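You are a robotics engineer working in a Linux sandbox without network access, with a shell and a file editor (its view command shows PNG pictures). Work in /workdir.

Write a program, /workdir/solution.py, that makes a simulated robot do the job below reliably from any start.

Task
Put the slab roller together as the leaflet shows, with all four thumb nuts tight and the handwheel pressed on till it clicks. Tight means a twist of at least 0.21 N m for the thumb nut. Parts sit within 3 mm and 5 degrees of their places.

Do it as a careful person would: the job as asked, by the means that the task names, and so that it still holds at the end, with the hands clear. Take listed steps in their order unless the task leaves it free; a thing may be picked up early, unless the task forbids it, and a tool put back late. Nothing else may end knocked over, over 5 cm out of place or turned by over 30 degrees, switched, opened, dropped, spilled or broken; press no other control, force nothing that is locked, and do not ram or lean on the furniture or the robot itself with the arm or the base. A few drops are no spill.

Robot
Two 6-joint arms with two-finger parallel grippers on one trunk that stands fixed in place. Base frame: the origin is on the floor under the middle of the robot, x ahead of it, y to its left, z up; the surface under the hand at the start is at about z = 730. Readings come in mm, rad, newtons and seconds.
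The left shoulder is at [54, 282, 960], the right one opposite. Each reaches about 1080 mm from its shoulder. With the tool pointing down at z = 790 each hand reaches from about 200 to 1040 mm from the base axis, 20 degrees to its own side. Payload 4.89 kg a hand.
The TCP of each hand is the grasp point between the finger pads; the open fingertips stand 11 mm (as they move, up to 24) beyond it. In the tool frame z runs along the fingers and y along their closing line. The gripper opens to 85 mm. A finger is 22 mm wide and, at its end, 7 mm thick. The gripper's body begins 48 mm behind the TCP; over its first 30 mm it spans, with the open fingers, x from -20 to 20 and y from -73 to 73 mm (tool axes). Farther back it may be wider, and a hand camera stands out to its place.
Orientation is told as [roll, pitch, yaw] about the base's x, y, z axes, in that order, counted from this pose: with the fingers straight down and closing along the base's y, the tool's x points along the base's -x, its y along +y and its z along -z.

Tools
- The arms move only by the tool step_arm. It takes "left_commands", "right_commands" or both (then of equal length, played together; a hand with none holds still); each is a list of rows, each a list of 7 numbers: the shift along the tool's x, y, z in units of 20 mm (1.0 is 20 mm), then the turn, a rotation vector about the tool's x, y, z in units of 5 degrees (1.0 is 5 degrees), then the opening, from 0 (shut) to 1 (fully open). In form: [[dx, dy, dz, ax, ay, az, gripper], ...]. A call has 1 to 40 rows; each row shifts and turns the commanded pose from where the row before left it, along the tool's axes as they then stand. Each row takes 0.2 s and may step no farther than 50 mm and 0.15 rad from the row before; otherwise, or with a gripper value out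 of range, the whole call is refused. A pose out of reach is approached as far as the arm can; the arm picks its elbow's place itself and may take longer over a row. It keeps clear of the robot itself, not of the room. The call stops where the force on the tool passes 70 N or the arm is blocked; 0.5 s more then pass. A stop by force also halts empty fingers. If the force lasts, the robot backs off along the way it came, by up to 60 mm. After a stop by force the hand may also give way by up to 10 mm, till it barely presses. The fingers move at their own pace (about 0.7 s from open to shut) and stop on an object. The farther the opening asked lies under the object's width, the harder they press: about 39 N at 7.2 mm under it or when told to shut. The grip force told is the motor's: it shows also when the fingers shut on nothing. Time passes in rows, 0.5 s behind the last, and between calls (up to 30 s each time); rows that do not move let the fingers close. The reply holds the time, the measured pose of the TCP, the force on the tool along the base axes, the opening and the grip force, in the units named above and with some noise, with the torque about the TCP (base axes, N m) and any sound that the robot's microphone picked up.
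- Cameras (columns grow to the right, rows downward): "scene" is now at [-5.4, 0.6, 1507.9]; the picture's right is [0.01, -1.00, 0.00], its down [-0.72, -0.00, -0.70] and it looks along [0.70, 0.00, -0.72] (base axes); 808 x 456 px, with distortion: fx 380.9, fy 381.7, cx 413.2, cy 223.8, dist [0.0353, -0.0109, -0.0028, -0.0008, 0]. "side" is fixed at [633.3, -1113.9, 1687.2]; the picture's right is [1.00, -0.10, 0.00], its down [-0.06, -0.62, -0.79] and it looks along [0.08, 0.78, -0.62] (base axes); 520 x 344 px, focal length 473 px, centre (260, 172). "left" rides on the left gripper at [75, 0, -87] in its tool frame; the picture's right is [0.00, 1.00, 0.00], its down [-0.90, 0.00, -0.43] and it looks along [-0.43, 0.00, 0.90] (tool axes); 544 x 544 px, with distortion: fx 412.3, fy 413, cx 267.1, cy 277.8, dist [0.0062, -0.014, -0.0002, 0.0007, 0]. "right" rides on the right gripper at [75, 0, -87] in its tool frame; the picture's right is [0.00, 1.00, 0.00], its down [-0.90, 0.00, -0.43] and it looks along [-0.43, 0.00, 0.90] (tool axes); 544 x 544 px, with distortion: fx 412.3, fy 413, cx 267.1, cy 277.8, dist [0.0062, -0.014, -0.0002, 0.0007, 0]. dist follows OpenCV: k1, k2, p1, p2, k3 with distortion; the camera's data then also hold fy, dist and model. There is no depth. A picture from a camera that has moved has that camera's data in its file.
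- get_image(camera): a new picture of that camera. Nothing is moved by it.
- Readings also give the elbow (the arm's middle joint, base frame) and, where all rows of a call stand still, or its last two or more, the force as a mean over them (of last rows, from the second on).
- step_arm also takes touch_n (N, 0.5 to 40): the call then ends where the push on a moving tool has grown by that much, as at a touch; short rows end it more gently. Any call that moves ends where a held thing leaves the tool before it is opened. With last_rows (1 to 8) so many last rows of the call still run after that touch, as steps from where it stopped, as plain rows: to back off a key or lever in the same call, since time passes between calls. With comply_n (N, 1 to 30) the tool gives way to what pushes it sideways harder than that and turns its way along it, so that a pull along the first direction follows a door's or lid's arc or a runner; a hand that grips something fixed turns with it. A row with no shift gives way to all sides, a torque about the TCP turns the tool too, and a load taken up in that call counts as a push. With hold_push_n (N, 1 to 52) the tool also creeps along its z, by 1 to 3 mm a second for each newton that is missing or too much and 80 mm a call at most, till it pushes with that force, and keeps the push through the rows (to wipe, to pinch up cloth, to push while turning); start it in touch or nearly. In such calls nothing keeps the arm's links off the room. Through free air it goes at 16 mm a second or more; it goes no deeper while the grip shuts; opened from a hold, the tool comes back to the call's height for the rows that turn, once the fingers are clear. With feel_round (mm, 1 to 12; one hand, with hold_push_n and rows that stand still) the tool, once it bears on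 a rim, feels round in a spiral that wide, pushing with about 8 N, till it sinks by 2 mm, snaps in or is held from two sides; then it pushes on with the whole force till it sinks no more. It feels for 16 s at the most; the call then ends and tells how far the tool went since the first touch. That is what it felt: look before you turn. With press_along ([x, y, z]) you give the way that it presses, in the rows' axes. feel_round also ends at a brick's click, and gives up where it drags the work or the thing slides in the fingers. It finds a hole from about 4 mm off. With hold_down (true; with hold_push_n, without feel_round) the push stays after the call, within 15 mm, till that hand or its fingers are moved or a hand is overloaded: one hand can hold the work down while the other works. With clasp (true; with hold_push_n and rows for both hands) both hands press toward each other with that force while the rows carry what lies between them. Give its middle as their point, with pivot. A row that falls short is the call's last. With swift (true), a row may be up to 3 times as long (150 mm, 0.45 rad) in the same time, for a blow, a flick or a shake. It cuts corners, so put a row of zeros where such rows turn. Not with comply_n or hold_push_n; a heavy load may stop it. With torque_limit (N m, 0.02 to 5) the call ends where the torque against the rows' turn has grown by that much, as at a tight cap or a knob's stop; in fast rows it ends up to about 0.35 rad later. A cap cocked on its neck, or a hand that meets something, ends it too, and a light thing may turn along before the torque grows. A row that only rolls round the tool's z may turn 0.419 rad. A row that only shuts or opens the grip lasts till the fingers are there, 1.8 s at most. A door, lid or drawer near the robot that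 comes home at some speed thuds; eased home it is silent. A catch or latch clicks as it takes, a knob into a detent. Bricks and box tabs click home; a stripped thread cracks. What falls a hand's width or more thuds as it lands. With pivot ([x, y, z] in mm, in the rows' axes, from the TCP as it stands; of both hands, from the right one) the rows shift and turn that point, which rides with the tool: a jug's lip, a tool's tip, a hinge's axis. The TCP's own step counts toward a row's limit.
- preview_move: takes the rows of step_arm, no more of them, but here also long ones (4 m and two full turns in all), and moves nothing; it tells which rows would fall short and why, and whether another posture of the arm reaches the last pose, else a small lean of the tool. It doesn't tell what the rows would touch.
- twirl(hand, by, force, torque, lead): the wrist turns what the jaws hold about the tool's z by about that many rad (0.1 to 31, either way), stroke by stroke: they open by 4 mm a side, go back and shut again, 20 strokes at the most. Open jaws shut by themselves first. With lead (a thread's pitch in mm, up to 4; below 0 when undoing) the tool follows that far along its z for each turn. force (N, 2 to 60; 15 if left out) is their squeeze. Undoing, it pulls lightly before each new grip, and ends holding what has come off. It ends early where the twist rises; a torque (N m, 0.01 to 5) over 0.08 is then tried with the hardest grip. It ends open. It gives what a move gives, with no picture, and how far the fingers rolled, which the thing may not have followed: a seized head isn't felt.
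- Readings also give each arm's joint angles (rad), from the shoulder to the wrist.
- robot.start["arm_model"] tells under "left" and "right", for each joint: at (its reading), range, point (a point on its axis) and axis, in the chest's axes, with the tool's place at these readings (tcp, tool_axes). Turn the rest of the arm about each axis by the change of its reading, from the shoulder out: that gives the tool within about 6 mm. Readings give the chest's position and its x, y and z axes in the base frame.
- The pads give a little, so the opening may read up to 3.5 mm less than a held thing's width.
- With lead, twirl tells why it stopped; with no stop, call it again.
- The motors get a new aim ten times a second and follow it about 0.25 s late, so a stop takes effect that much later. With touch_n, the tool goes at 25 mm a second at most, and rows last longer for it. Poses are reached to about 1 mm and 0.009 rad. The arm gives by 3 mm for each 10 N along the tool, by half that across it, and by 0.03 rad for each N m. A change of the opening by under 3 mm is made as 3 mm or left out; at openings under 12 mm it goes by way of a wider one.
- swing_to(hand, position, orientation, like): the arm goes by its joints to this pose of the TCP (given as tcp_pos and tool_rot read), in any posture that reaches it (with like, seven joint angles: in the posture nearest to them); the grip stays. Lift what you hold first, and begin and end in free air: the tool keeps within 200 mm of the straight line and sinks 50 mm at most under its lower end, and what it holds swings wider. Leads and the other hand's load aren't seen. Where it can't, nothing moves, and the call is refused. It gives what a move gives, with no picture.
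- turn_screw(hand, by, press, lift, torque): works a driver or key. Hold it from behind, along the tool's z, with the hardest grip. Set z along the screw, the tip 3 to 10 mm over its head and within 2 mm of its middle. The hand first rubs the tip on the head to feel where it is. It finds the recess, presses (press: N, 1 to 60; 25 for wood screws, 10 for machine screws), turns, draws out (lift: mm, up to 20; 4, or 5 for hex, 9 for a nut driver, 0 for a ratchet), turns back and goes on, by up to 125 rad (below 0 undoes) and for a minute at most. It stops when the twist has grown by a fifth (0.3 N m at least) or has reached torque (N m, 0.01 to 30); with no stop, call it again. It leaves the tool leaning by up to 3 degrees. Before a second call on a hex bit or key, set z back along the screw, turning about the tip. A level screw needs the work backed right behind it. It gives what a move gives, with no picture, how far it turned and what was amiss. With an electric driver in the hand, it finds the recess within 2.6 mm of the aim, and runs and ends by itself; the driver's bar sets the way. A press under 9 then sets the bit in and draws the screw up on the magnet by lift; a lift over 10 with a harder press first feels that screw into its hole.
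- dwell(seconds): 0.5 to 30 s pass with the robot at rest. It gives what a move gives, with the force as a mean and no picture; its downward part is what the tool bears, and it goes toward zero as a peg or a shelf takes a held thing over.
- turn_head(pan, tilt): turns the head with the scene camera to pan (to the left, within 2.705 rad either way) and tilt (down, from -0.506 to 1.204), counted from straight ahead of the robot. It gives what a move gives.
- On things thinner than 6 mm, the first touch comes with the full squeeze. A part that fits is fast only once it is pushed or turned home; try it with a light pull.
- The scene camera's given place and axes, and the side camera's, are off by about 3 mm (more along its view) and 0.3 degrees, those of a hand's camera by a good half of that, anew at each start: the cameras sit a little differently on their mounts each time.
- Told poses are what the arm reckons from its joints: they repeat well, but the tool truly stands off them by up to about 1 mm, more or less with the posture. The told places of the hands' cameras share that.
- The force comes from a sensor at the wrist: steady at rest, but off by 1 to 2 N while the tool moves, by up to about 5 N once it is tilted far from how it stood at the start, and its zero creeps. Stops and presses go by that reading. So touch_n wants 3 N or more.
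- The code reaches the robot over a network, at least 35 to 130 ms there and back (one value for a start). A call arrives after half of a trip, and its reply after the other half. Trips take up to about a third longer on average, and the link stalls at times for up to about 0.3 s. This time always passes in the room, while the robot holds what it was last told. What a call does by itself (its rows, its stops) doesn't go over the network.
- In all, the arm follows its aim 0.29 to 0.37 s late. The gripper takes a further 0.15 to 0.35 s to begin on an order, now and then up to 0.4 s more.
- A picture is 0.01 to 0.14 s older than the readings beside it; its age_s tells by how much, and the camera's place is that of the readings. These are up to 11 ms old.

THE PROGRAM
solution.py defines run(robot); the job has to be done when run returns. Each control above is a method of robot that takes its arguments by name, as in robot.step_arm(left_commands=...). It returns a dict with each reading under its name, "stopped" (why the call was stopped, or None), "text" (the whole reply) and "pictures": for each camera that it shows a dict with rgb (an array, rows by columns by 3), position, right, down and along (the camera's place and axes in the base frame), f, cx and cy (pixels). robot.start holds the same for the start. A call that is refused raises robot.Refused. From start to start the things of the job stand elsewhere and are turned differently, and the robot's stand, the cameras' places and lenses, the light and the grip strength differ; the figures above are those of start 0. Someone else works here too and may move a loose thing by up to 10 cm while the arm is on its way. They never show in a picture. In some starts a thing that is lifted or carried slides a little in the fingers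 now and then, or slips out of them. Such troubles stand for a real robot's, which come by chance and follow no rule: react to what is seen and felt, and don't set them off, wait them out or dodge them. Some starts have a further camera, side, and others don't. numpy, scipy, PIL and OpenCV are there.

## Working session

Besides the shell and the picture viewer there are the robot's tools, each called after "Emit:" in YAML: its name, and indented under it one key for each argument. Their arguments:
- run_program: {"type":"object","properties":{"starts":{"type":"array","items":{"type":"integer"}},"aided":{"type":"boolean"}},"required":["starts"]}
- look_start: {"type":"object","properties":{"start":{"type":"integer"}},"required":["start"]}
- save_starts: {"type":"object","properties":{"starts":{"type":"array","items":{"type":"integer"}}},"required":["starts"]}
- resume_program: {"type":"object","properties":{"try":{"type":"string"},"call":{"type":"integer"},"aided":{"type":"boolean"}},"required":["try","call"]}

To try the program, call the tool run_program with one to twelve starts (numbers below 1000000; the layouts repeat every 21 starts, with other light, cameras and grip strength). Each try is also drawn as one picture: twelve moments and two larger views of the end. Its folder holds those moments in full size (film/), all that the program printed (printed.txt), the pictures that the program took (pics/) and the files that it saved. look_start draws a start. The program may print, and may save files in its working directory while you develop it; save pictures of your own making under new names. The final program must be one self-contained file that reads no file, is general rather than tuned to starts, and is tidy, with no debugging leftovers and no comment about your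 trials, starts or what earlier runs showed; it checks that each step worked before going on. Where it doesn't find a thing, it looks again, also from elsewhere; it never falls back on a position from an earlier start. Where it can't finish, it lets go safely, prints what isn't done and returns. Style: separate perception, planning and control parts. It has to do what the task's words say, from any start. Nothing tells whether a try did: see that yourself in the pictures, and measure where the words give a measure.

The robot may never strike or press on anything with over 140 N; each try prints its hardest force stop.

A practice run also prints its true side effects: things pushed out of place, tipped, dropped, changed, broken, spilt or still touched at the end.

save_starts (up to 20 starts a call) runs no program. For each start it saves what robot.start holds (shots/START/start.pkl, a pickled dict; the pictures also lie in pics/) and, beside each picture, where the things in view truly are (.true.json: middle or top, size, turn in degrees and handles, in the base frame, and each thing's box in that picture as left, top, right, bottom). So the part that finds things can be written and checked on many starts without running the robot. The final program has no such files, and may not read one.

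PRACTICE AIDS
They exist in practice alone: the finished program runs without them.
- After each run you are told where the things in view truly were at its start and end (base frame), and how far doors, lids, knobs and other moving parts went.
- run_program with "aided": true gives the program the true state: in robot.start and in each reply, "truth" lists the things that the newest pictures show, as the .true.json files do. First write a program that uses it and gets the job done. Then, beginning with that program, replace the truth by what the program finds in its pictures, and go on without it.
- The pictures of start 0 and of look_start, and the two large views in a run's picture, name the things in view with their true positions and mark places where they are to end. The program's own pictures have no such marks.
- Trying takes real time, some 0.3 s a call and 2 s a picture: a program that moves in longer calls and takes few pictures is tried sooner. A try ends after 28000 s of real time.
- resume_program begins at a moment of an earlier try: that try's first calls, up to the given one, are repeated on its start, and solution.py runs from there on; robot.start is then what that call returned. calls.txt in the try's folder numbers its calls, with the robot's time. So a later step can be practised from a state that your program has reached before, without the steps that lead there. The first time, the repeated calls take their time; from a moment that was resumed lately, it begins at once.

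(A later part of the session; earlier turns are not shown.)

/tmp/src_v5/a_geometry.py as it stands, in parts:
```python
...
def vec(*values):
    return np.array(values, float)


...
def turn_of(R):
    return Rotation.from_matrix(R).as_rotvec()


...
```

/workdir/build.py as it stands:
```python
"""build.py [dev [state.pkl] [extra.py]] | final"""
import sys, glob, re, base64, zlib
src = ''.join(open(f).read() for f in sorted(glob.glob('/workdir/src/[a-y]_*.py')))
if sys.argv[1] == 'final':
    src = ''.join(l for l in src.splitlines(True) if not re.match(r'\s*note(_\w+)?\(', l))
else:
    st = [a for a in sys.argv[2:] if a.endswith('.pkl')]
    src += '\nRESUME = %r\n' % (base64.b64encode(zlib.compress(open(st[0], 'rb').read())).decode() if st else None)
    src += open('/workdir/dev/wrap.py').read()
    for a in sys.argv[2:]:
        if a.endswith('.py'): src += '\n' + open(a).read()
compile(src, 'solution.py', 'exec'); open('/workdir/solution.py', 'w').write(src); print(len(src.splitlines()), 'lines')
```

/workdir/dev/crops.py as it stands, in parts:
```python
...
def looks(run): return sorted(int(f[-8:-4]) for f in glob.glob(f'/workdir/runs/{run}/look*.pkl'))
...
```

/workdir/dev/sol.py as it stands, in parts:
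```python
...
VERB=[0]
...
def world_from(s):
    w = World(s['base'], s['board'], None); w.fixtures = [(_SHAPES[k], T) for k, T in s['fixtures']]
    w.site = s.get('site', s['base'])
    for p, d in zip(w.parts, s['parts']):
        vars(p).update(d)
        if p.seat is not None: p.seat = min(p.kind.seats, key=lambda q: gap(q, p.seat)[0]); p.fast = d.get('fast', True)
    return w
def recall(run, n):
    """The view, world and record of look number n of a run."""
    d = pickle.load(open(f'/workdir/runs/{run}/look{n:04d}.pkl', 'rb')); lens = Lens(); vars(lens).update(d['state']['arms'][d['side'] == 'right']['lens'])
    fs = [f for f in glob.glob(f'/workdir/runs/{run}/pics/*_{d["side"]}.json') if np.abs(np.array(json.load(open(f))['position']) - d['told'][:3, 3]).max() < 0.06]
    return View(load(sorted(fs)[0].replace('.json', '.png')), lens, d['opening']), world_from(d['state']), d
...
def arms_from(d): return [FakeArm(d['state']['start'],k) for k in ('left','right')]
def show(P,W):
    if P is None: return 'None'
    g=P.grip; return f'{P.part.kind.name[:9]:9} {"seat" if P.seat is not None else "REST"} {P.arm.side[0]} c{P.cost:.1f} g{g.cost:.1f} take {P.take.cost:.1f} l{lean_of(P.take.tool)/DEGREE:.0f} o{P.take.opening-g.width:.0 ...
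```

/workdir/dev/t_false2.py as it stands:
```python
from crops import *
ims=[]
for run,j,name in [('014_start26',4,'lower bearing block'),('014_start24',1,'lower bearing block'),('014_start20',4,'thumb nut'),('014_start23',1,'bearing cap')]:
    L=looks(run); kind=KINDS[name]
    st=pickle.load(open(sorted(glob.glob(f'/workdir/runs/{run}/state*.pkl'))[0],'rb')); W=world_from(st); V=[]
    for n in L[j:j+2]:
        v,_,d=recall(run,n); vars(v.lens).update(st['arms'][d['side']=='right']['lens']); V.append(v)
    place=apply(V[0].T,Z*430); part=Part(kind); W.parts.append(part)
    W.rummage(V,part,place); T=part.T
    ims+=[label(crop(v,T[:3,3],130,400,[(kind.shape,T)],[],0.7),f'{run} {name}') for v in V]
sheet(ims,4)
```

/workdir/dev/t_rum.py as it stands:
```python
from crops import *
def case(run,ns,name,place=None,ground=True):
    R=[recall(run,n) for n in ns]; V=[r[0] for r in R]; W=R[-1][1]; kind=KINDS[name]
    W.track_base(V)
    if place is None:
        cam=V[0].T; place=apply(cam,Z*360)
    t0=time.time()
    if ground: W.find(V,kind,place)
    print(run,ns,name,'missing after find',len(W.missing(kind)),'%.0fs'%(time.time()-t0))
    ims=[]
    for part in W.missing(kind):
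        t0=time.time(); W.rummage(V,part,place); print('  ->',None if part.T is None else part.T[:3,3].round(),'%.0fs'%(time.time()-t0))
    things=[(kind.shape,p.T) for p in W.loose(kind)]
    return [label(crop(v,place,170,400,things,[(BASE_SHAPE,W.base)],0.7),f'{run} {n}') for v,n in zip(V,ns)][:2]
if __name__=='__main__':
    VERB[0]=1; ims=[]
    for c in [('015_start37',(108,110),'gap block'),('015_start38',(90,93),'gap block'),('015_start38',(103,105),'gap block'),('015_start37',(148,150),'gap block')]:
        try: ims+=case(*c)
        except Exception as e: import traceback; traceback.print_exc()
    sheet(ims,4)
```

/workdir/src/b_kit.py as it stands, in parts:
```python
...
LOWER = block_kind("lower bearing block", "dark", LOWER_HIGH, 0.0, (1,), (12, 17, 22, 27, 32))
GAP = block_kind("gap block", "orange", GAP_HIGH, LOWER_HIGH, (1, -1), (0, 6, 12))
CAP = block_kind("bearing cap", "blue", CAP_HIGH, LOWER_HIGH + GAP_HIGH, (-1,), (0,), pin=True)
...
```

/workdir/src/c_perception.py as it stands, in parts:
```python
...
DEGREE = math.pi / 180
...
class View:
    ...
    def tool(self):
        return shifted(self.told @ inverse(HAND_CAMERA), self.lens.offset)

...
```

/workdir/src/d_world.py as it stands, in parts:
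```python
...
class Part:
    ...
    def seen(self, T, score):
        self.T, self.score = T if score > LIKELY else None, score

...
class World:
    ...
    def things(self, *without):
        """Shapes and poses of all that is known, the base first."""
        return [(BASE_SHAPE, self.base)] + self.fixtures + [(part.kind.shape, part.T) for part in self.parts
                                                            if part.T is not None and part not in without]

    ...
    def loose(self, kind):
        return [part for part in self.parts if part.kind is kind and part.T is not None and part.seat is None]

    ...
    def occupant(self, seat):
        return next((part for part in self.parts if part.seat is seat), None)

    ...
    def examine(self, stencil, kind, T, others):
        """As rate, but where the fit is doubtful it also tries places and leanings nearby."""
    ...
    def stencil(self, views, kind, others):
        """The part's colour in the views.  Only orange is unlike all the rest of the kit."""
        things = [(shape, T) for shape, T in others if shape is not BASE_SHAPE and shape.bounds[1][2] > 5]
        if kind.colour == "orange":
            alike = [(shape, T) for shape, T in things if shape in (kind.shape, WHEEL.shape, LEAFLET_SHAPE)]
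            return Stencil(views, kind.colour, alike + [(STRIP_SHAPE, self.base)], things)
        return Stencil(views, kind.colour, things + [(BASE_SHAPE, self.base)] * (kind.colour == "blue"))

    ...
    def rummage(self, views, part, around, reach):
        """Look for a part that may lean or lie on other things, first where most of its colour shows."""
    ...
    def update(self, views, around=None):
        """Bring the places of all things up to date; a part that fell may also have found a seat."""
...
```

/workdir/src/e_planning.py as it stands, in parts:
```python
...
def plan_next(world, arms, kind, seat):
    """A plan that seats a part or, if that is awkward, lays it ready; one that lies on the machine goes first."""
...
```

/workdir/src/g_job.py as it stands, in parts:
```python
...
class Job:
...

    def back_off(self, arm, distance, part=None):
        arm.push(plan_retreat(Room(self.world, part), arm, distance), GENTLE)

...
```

```bash
cd /workdir && sed -i 's/def back_off(self, arm, distance, part=None):/def back_off(self, arm, distance):/; s/arm.push(plan_retreat(Room(self.world, part), arm, distance), GENTLE)/arm.push(plan_retreat(Room(self.world), arm, distance), GENTLE)/' src/g_job.py && cd dev && sed -i 's/        vars(p).update(d)$/        vars(p).update(d); p.score = d.get("score", 1.5 if d.get("sure", True) else 1.1)/' sol.py wrap.py && sed -i 's/W.rummage(V,part,place)/W.rummage(V,part,place,450.0)/' t_rum.py t_false.py t_false2.py && cat > t_stuck3.py <<'E'
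from crops import *
VERB[0]=0
for run in ['016_start115','016_start117','016_start120']:
    L=looks(run); v,W,d=recall(run,L[-1]); arms=arms_from(d); seat=[s for s in CAP.seats if W.occupant(s) is None][0]
    t0=time.time(); P=plan_next(W,arms,CAP,seat); print(run,show(P,W),None if P is None else (turn_of(P.grip.cant[:3,:3])/DEGREE).round(),'%.0fs'%(time.time()-t0))
v,W,d=recall('016_start106',232); arms=arms_from(d); seat=[s for s in CAP.seats if W.occupant(s) is None][0]; print(show(plan_next(W,arms,CAP,seat),W))
R=[recall('016_start103',n) for n in (201,203)]; W=R[-1][1]; V=[r[0] for r in R]; t0=time.time(); W.update(V,vec(617,-85,960)); print([(p.T[:3,3].round(),round(p.score,2)) for p in W.loose(GAP)],'%.0fs'%(time.time()-t0))
for ns in [(127,),(127,129),(143,),(143,145),(206,208)]:
    R=[recall('016_start103',n) for n in ns]; W=R[0][1]; V=[r[0] for r in R]; kind=LOWER if ns[0]<200 else GAP; p=W.loose(kind)[0 if ns[0]<200 else -1]
    p=min(W.loose(kind),key=lambda p:np.linalg.norm(p.T[:3,3]-V[0].tool[:3,3])); o=W.things(p); t0=time.time()
    sc,T=W.examine(W.stencil(V,kind,o),kind,p.T,o); print(ns,round(sc,2),T[:3,3].round(),'%.0fs'%(time.time()-t0)); p.seen(T,max(sc,1.01))
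    if p.doubtful: W.rummage(V,p,T[:3,3],45.); print('   rummaged',round(p.score,2),p.T[:3,3].round(),'%.0fs'%(time.time()-t0))
E
(OMP_NUM_THREADS=1 timeout 570 python t_stuck3.py > /tmp/f1.txt 2>&1 & OMP_NUM_THREADS=1 timeout 570 python t_survey.py 013_start21 013_start31 013_start32 013_start33 013_start35 013_start36 012_start12 014_start23 014_start24 014_start25 014_start26 014_start27 012_start14 > /tmp/f2.txt 2>&1; wait); cat /tmp/f1.txt; cut -c1-100 /tmp/f2.txt
```

```text
016_start115 bearing c REST r c23.3 g5.2 take 0.4 l1 o14 put 16.8 l0 s0 from [188.  81. -11.] to [ 97. 210.  -3.] [-20.   0.   0.] 61s
016_start117 None None 6s
016_start120 bearing c REST l c20.1 g4.2 take 2.2 l31 o14 put 13.0 l60 s0 from [-74.  -4.  11.] to [-119.  209.   36.] [10.  0.  0.] 56s
bearing c REST l c5.4 g0.0 take 1.0 l30 o14 put 3.9 l40 s0 from [-113.  210.   36.] to [-52. 210.  22.]
[(array([634., 227., 767.]), 1.5), (array([670., -39., 852.]), np.float64(1.3))] 15s
(127,) 1.47 [ 707. -199.  791.] 0s
(127, 129) 1.33 [ 706. -199.  791.] 0s
(143,) 1.48 [ 713. -153.  758.] 0s
(143, 145) 1.48 [ 713. -152.  757.] 1s
(206, 208) 0.96 [668. -37. 812.] 1s
   rummaged 1.12 [669. -39. 850.] 9s
013_start21 17s missing []
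    thumb nut [ 928.9 -342.   743.4] [ 1.   -0.01 -0.02] off 137.0 ang 91 tilt 0
    thumb nut [919.4  21.8 745. ] [-0.97 -0.01 -0.26] off 5.4 ang 161 tilt 57
013_start31 15s missing []
    thumb nut [825.6   4.6 745.7] [-0.89 -0.12 -0.45] off 4.5 ang 165 tilt 51
    thumb nut [ 844.2 -398.2  738.4] [-0.    0.01 -1.  ] off 128.9 ang 178 tilt 0
013_start32 9s missing []
    thumb nut [ 929.  -307.6  743.3] [-0.8   0.6  -0.01] off 5.7 ang 143 tilt 90
    thumb nut [ 812.7 -243.7  749.7] [ 0. -0.  1.] off 73.1 ang 0 tilt 0
013_start33 8s missing []
    thumb nut [1004.2 -249.7  739.4] [ 0. -0.  1.] off 80.5 ang 0 tilt 0
013_start35 17s missing []
    plain roller [ 460.  -246.8  766. ] [0. 0. 1.] off 2.2 ang 0 tilt 90
    thumb nut [ 780.6 -189.4  742.2] [ 1.   -0.01  0.01] off 2.3 ang 1 tilt 90
    thumb nut [ 776.7 -276.6  740.6] [0.78 0.06 0.63] off 3.4 ang 4 tilt 49
    thumb nut [801.3   5.1 737.3] [-0. -0.  1.] off 2.4 ang 0 tilt 0
    thumb nut [ 673.8 -301.9  749.4] [ 0.   -0.01  1.  ] off 104.0 ang 49 tilt 49
    feed roller [463.2 385.2 756.8] [-0.    0.01  1.  ] off 2.7 ang 1 tilt 90
    feed roller [525.  385.7 756.5] [0. 0. 1.] off 2.3 ang 0 tilt 90
    guard bar [ 602.  -255.8  746.7] [ 0. -0.  1.] off 2.5 ang 0 tilt 0
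013_start36 11s missing []
    thumb nut [ 829.5 -366.4  742.8] [ 0.88  0.48 -0.02] off 0.7 ang 29 tilt 90
    thumb nut [ 749.6 -360.   749.6] [-0.  0.  1.] off 80.0 ang 90 tilt 90
012_start12 6s missing []
    thumb nut [1005.2 -249.5  738.7] [ 0. -0.  1.] off 80.4 ang 0 tilt 0
014_start23 7s missing []
    thumb nut [ 715.9 -356.2  749.3] [ 0. -0.  1.] off 91.5 ang 0 tilt 0
    thumb nut [ 823.5 -319.4  739.5] [ 0.42 -0.06  0.91] off 1.7 ang 3 tilt 25
014_start24 5s missing []
    thumb nut [ 730.  -331.8  750.9] [ 0. -0.  1.] off 73.1 ang 0 tilt 0
014_start25 6s missing []
    thumb nut [ 732.5 -452.2  749.9] [-0. -0.  1.] off 51.7 ang 0 tilt 0
014_start26 5s missing []
    thumb nut [ 912.9 -358.   737.5] [-0. -0.  1.] off 172.4 ang 0 tilt 0
014_start27 6s missing []
    thumb nut [ 884.7 -356.9  749.6] [ 0. -0.  1.] off 60.2 ang 0 tilt 0
012_start14 13s missing []
    thumb nut [ 774.1 -275.3  741.6] [0.76 0.08 0.65] off 0.5 ang 5 tilt 49
    thumb nut [ 778.4 -188.6  742.7] [ 1.    0.   -0.01] off 0.9 ang 1 tilt 90
    thumb nut [ 672.2 -301.1  749.7] [0. 0. 1.] off 105.4 ang 49 tilt 49
```

```bash
cd /workdir && python build.py dev && rm -rf /tmp/src_v6 && cp -r src /tmp/src_v6
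```

```text
2327 lines
```

Emit:
run_program:
  starts: [39,40,43,52,54,57]

```text
start 39: the program ran to its end; ended at 1582 s after 493 calls; force stops 0; side effects: none; picture: runs/017_start39/film.png
truly, at the start (base frame, mm): lower bearing block middle [598.0, 173.0, 758.0], turned -90.0 degrees; lower bearing block middle [733.0, 173.0, 758.0], turned -90.0 degrees; gap block middle [598.0, 226.0, 767.0], turned -90.0 degrees; gap block middle [733.0, 226.0, 767.0], turned -90.0 degrees; bearing cap middle [534.0, 67.0, 767.0], turned 1.0 degrees; bearing cap middle [733.0, 279.0, 767.0], turned -90.0 degrees; plain roller middle [559.0, -247.0, 764.0], turned 180.0 degrees; driven roller middle [634.0, -268.0, 764.0], turned 180.0 degrees; feed roller middle [564.0, 387.0, 755.0], turned 180.0 degrees; feed roller middle [626.0, 387.0, 755.0], turned 180.0 degrees; feed roller middle [688.0, 387.0, 755.0], turned 180.0 degrees; feed roller middle [750.0, 387.0, 755.0], turned 180.0 degrees; guard bar middle [698.0, -236.0, 748.0], turned -98.0 degrees; thumb nut middle [888.0, 42.0, 738.0], turned -54.0 degrees; thumb nut middle [880.0, -224.0, 738.0], turned -52.0 degrees; thumb nut middle [880.0, -65.0, 738.0], turned 24.0 degrees
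truly, at the end (base frame, mm): lower bearing block middle [707.0, -79.0, 772.0], turned -90.0 degrees; lower bearing block middle [708.0, 105.0, 772.0], turned 90.0 degrees; gap block middle [708.0, 105.0, 813.0], turned -90.0 degrees; gap block middle [708.0, -79.0, 813.0], turned 90.0 degrees; bearing cap middle [707.0, -79.0, 864.0], turned -90.0 degrees; bearing cap middle [708.0, 105.0, 864.0], turned -90.0 degrees; plain roller middle [708.0, 14.0, 787.0], turned 180.0 degrees; driven roller middle [708.0, -7.0, 838.0], turned 180.0 degrees; feed roller middle [652.0, 13.0, 796.0], turned 0.0 degrees; feed roller middle [763.0, 13.0, 796.0], turned 180.0 degrees; feed roller middle [608.0, 13.0, 796.0], turned 180.0 degrees; feed roller middle [808.0, 12.0, 796.0], turned 180.0 degrees; guard bar middle [708.0, 13.0, 885.0], turned -90.0 degrees; thumb nut middle [744.0, 105.0, 887.0], turned -68.0 degrees; thumb nut middle [744.0, -79.0, 887.0], turned -83.0 degrees; thumb nut middle [672.0, 105.0, 887.0], turned -4.0 degrees
Trying again: the gap block has left the fingers
Done: the slab roller is together.

start 40: the program ran to its end; ended at 1455 s after 452 calls; force stops 0; side effects: none; picture: runs/017_start40/film.png
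truly, at the start (base frame, mm): lower bearing block middle [415.0, 135.0, 758.0], turned -8.0 degrees; lower bearing block middle [633.0, 173.0, 758.0], turned -90.0 degrees; gap block middle [513.0, 199.0, 767.0], turned 159.0 degrees; gap block middle [633.0, 226.0, 767.0], turned -90.0 degrees; bearing cap middle [498.0, 279.0, 767.0], turned -90.0 degrees; bearing cap middle [741.0, 361.0, 767.0], turned -153.0 degrees; plain roller middle [459.0, -247.0, 764.0], turned 180.0 degrees; driven roller middle [534.0, -267.0, 764.0], turned 180.0 degrees; feed roller middle [464.0, 387.0, 755.0], turned 180.0 degrees; feed roller middle [526.0, 387.0, 755.0], turned 180.0 degrees; feed roller middle [588.0, 387.0, 755.0], turned 180.0 degrees; feed roller middle [650.0, 387.0, 755.0], turned 180.0 degrees; guard bar middle [600.0, -255.0, 748.0], turned -90.0 degrees; thumb nut middle [783.0, -111.0, 738.0], turned -147.0 degrees; thumb nut middle [697.0, -298.0, 750.0], turned -110.0 degrees; thumb nut middle [809.0, -58.0, 738.0], turned -50.0 degrees
truly, at the end (base frame, mm): lower bearing block middle [608.0, -79.0, 772.0], turned 90.0 degrees; lower bearing block middle [608.0, 106.0, 772.0], turned 90.0 degrees; gap block middle [608.0, -79.0, 813.0], turned 90.0 degrees; gap block middle [608.0, 106.0, 813.0], turned -90.0 degrees; bearing cap middle [608.0, -79.0, 864.0], turned 90.0 degrees; bearing cap middle [609.0, 105.0, 864.0], turned 90.0 degrees; plain roller middle [608.0, 14.0, 787.0], turned 180.0 degrees; driven roller middle [609.0, -7.0, 838.0], turned 180.0 degrees; feed roller middle [553.0, 13.0, 796.0], turned 0.0 degrees; feed roller middle [664.0, 13.0, 796.0], turned -180.0 degrees; feed roller middle [708.0, 12.0, 796.0], turned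 180.0 degrees; feed roller middle [508.0, 13.0, 796.0], turned 180.0 degrees; guard bar middle [608.0, 13.0, 885.0], turned -90.0 degrees; thumb nut middle [644.0, -79.0, 887.0], turned 179.0 degrees; thumb nut middle [572.0, 105.0, 887.0], turned -157.0 degrees; thumb nut middle [572.0, -79.0, 887.0], turned -72.0 degrees
Trying again: the bearing cap has left the fingers
Done: the slab roller is together.

start 43: the program ran to its end; ended at 1537 s after 489 calls; force stops 0; side effects: none; picture: runs/017_start43/film.png
truly, at the start (base frame, mm): lower bearing block middle [518.0, 208.0, 758.0], turned 82.0 degrees; lower bearing block middle [683.0, 223.0, 758.0], turned -90.0 degrees; gap block middle [490.0, 37.0, 767.0], turned 176.0 degrees; gap block middle [661.0, 273.0, 767.0], turned 72.0 degrees; bearing cap middle [464.0, 294.0, 767.0], turned -170.0 degrees; bearing cap middle [683.0, 329.0, 767.0], turned -90.0 degrees; plain roller middle [509.0, -197.0, 764.0], turned 180.0 degrees; driven roller middle [584.0, -218.0, 764.0], turned 180.0 degrees; feed roller middle [514.0, 437.0, 755.0], turned 180.0 degrees; feed roller middle [576.0, 437.0, 755.0], turned 180.0 degrees; feed roller middle [638.0, 437.0, 755.0], turned 180.0 degrees; feed roller middle [700.0, 437.0, 755.0], turned 180.0 degrees; guard bar middle [650.0, -205.0, 748.0], turned -90.0 degrees; thumb nut middle [860.0, -22.0, 738.0], turned 121.0 degrees; thumb nut middle [773.0, -250.0, 750.0], turned 50.0 degrees; thumb nut middle [824.0, -115.0, 741.0], turned 134.0 degrees
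truly, at the end (base frame, mm): lower bearing block middle [658.0, -28.0, 772.0], turned 90.0 degrees; lower bearing block middle [658.0, 156.0, 772.0], turned -90.0 degrees; gap block middle [658.0, -29.0, 813.0], turned 90.0 degrees; gap block middle [658.0, 155.0, 813.0], turned 90.0 degrees; bearing cap middle [657.0, -29.0, 864.0], turned -90.0 degrees; bearing cap middle [658.0, 155.0, 864.0], turned -90.0 degrees; plain roller middle [658.0, 64.0, 787.0], turned 180.0 degrees; driven roller middle [658.0, 43.0, 838.0], turned 0.0 degrees; feed roller middle [603.0, 63.0, 796.0], turned 0.0 degrees; feed roller middle [714.0, 63.0, 796.0], turned -180.0 degrees; feed roller middle [558.0, 63.0, 796.0], turned 180.0 degrees; feed roller middle [757.0, 63.0, 796.0], turned 180.0 degrees; guard bar middle [658.0, 63.0, 885.0], turned -90.0 degrees; thumb nut middle [694.0, -29.0, 887.0], turned 26.0 degrees; thumb nut middle [622.0, -29.0, 887.0], turned -88.0 degrees; thumb nut middle [622.0, 155.0, 887.0], turned 128.0 degrees
Trying again: the fingers missed the thumb nut
Trying again: the fingers missed the thumb nut
Done: the slab roller is together.

start 52: the program ran to its end; ended at 1630 s after 373 calls; force stops 0; side effects: none; picture: runs/017_start52/film.png
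truly, at the start (base frame, mm): lower bearing block middle [474.0, 36.0, 758.0], turned -34.0 degrees; lower bearing block middle [683.0, 73.0, 758.0], turned -90.0 degrees; gap block middle [469.0, -86.0, 767.0], turned -27.0 degrees; gap block middle [613.0, 141.0, 767.0], turned -88.0 degrees; bearing cap middle [548.0, 179.0, 767.0], turned -90.0 degrees; bearing cap middle [760.0, 256.0, 767.0], turned -159.0 degrees; plain roller middle [509.0, -347.0, 764.0], turned -180.0 degrees; driven roller middle [584.0, -367.0, 764.0], turned -180.0 degrees; feed roller middle [514.0, 287.0, 755.0], turned -180.0 degrees; feed roller middle [576.0, 287.0, 755.0], turned -180.0 degrees; feed roller middle [638.0, 287.0, 755.0], turned -180.0 degrees; feed roller middle [700.0, 287.0, 755.0], turned -180.0 degrees; guard bar middle [650.0, -355.0, 748.0], turned -90.0 degrees; thumb nut middle [823.0, 6.0, 742.0], turned 74.0 degrees; thumb nut middle [717.0, -381.0, 750.0], turned 75.0 degrees; thumb nut middle [810.0, -234.0, 750.0], turned -32.0 degrees
truly, at the end (base frame, mm): lower bearing block middle [658.0, -178.0, 772.0], turned 90.0 degrees; lower bearing block middle [658.0, 5.0, 772.0], turned 90.0 degrees; gap block middle [658.0, -179.0, 813.0], turned -90.0 degrees; gap block middle [659.0, 5.0, 813.0], turned -90.0 degrees; bearing cap middle [658.0, -179.0, 864.0], turned -90.0 degrees; bearing cap middle [658.0, 5.0, 864.0], turned -90.0 degrees; plain roller middle [659.0, -86.0, 787.0], turned -180.0 degrees; driven roller middle [658.0, -109.0, 838.0], turned 0.0 degrees; feed roller middle [514.0, 287.0, 755.0], turned -180.0 degrees; feed roller middle [576.0, 287.0, 755.0], turned -180.0 degrees; feed roller middle [638.0, 287.0, 755.0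], turned -180.0 degrees; feed roller middle [700.0, 287.0, 755.0], turned -180.0 degrees; guard bar middle [650.0, -355.0, 748.0], turned -90.0 degrees; thumb nut middle [823.0, 6.0, 742.0], turned 74.0 degrees; thumb nut middle [622.0, -179.0, 887.0], turned 2.0 degrees; thumb nut middle [694.0, -179.0, 887.0], turned -69.0 degrees
Trying again: the fingers missed the thumb nut
Trying again: no hand can take the thumb nut
Trying again: no hand can take the thumb nut
Trying again: no hand can take the thumb nut
Trying again: no hand can take the thumb nut
Trying again: no hand can take the thumb nut
Trying again: no hand can take the thumb nut
Trying again: no hand can take the thumb nut
Trying again: no hand can take the thumb nut
Trying again: no hand can take the thumb nut
Trying again: no hand can take the thumb nut
Trying again: no hand can take the thumb nut
Trying again: no hand can take the thumb nut
Trying again: no hand can take the thumb nut
Trying again: no hand can take the thumb nut
Stopped: the thumb nut could not be fitted. Not done: thumb nut, feed roller, feed roller, feed roller, feed roller, guard bar, handwheel

start 54: the program ran to its end; ended at 1485 s after 488 calls; force stops 0; side effects: none; picture: runs/017_start54/film.png
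truly, at the start (base frame, mm): lower bearing block middle [711.0, 261.0, 758.0], turned 93.0 degrees; lower bearing block middle [825.0, 193.0, 758.0], turned -148.0 degrees; gap block middle [614.0, 241.0, 767.0], turned 6.0 degrees; gap block middle [923.0, 415.0, 767.0], turned -136.0 degrees; bearing cap middle [696.0, 212.0, 767.0], turned 90.0 degrees; bearing cap middle [833.0, 279.0, 767.0], turned -90.0 degrees; plain roller middle [659.0, -247.0, 764.0], turned 180.0 degrees; driven roller middle [734.0, -267.0, 764.0], turned 180.0 degrees; feed roller middle [664.0, 387.0, 755.0], turned 180.0 degrees; feed roller middle [726.0, 387.0, 755.0], turned 180.0 degrees; feed roller middle [788.0, 387.0, 755.0], turned 180.0 degrees; feed roller middle [850.0, 387.0, 755.0], turned 180.0 degrees; guard bar middle [800.0, -255.0, 748.0], turned -90.0 degrees; thumb nut middle [1005.0, 81.0, 738.0], turned -125.0 degrees; thumb nut middle [923.0, -293.0, 750.0], turned 127.0 degrees; thumb nut middle [993.0, -170.0, 738.0], turned 55.0 degrees
truly, at the end (base frame, mm): lower bearing block middle [809.0, -78.0, 772.0], turned 90.0 degrees; lower bearing block middle [808.0, 105.0, 772.0], turned -89.0 degrees; gap block middle [808.0, -79.0, 813.0], turned -90.0 degrees; gap block middle [808.0, 106.0, 813.0], turned -90.0 degrees; bearing cap middle [808.0, -78.0, 864.0], turned -90.0 degrees; bearing cap middle [808.0, 105.0, 864.0], turned -90.0 degrees; plain roller middle [808.0, 14.0, 787.0], turned -180.0 degrees; driven roller middle [808.0, -6.0, 838.0], turned -180.0 degrees; feed roller middle [753.0, 13.0, 796.0], turned 0.0 degrees; feed roller middle [865.0, 12.0, 796.0], turned 0.0 degrees; feed roller middle [709.0, 13.0, 796.0], turned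 180.0 degrees; feed roller middle [908.0, 14.0, 796.0], turned 0.0 degrees; guard bar middle [809.0, 14.0, 885.0], turned -90.0 degrees; thumb nut middle [844.0, 105.0, 887.0], turned 33.0 degrees; thumb nut middle [772.0, -79.0, 887.0], turned -6.0 degrees; thumb nut middle [772.0, 105.0, 887.0], turned 18.0 degrees
Trying again: the fingers missed the thumb nut
Done: the slab roller is together.

start 57: the program ran to its end; ended at 12 s after 11 calls; force stops 0; side effects: none; picture: runs/017_start57/film.png
truly, at the start (base frame, mm): lower bearing block middle [548.0, 73.0, 758.0], turned -90.0 degrees; lower bearing block middle [479.0, -87.0, 758.0], turned 157.0 degrees; gap block middle [548.0, 126.0, 767.0], turned -90.0 degrees; gap block middle [683.0, 126.0, 767.0], turned -90.0 degrees; bearing cap middle [612.0, 168.0, 767.0], turned -99.0 degrees; bearing cap middle [775.0, 315.0, 767.0], turned 41.0 degrees; plain roller middle [509.0, -347.0, 764.0], turned 180.0 degrees; driven roller middle [584.0, -367.0, 764.0], turned 180.0 degrees; feed roller middle [514.0, 287.0, 755.0], turned 180.0 degrees; feed roller middle [576.0, 287.0, 755.0], turned 180.0 degrees; feed roller middle [638.0, 287.0, 755.0], turned 180.0 degrees; feed roller middle [700.0, 287.0, 755.0], turned 180.0 degrees; guard bar middle [650.0, -355.0, 748.0], turned -90.0 degrees; thumb nut middle [802.0, -260.0, 750.0], turned 132.0 degrees; thumb nut middle [829.0, -366.0, 743.0], turned -61.0 degrees; thumb nut middle [839.0, -124.0, 738.0], turned -85.0 degrees
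truly, at the end (base frame, mm): lower bearing block middle [548.0, 73.0, 758.0], turned -90.0 degrees; lower bearing block middle [479.0, -87.0, 758.0], turned 157.0 degrees; gap block middle [548.0, 126.0, 767.0], turned -90.0 degrees; gap block middle [683.0, 126.0, 767.0], turned -90.0 degrees; bearing cap middle [612.0, 168.0, 767.0], turned -99.0 degrees; bearing cap middle [775.0, 315.0, 767.0], turned 41.0 degrees; plain roller middle [509.0, -347.0, 764.0], turned 180.0 degrees; driven roller middle [584.0, -367.0, 764.0], turned 180.0 degrees; feed roller middle [514.0, 287.0, 755.0], turned 180.0 degrees; feed roller middle [576.0, 287.0, 755.0], turned 180.0 degrees; feed roller middle [638.0, 287.0, 755.0], turned 180.0 degrees; feed roller middle [700.0, 287.0, 755.0], turned 180.0 degrees; guard bar middle [650.0, -355.0, 748.0], turned -90.0 degrees; thumb nut middle [802.0, -260.0, 750.0], turned 132.0 degrees; thumb nut middle [829.0, -366.0, 743.0], turned -61.0 degrees; thumb nut middle [839.0, -124.0, 738.0], turned -85.0 degrees
Stopped: the base is not to be seen. Not done: lower bearing block, plain roller, gap block, driven roller, bearing cap, thumb nut, feed roller, guard bar, handwheel
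```

```bash
cd /workdir && ls && ls runs | tail -20 && wc -l src/*.py
```

```text
build.py
dev
pics
runs
shots
solution.py
src
start0
014_start26
014_start27
015_start28
015_start29
015_start30
015_start34
015_start37
015_start38
016_start102
016_start103
016_start106
016_start115
016_start117
016_start120
017_start39
017_start40
017_start43
017_start52
017_start54
017_start57
   232 src/a_geometry.py
   267 src/b_kit.py
   543 src/c_perception.py
   291 src/d_world.py
   435 src/e_planning.py
   115 src/f_control.py
   377 src/g_job.py
  2260 total
```

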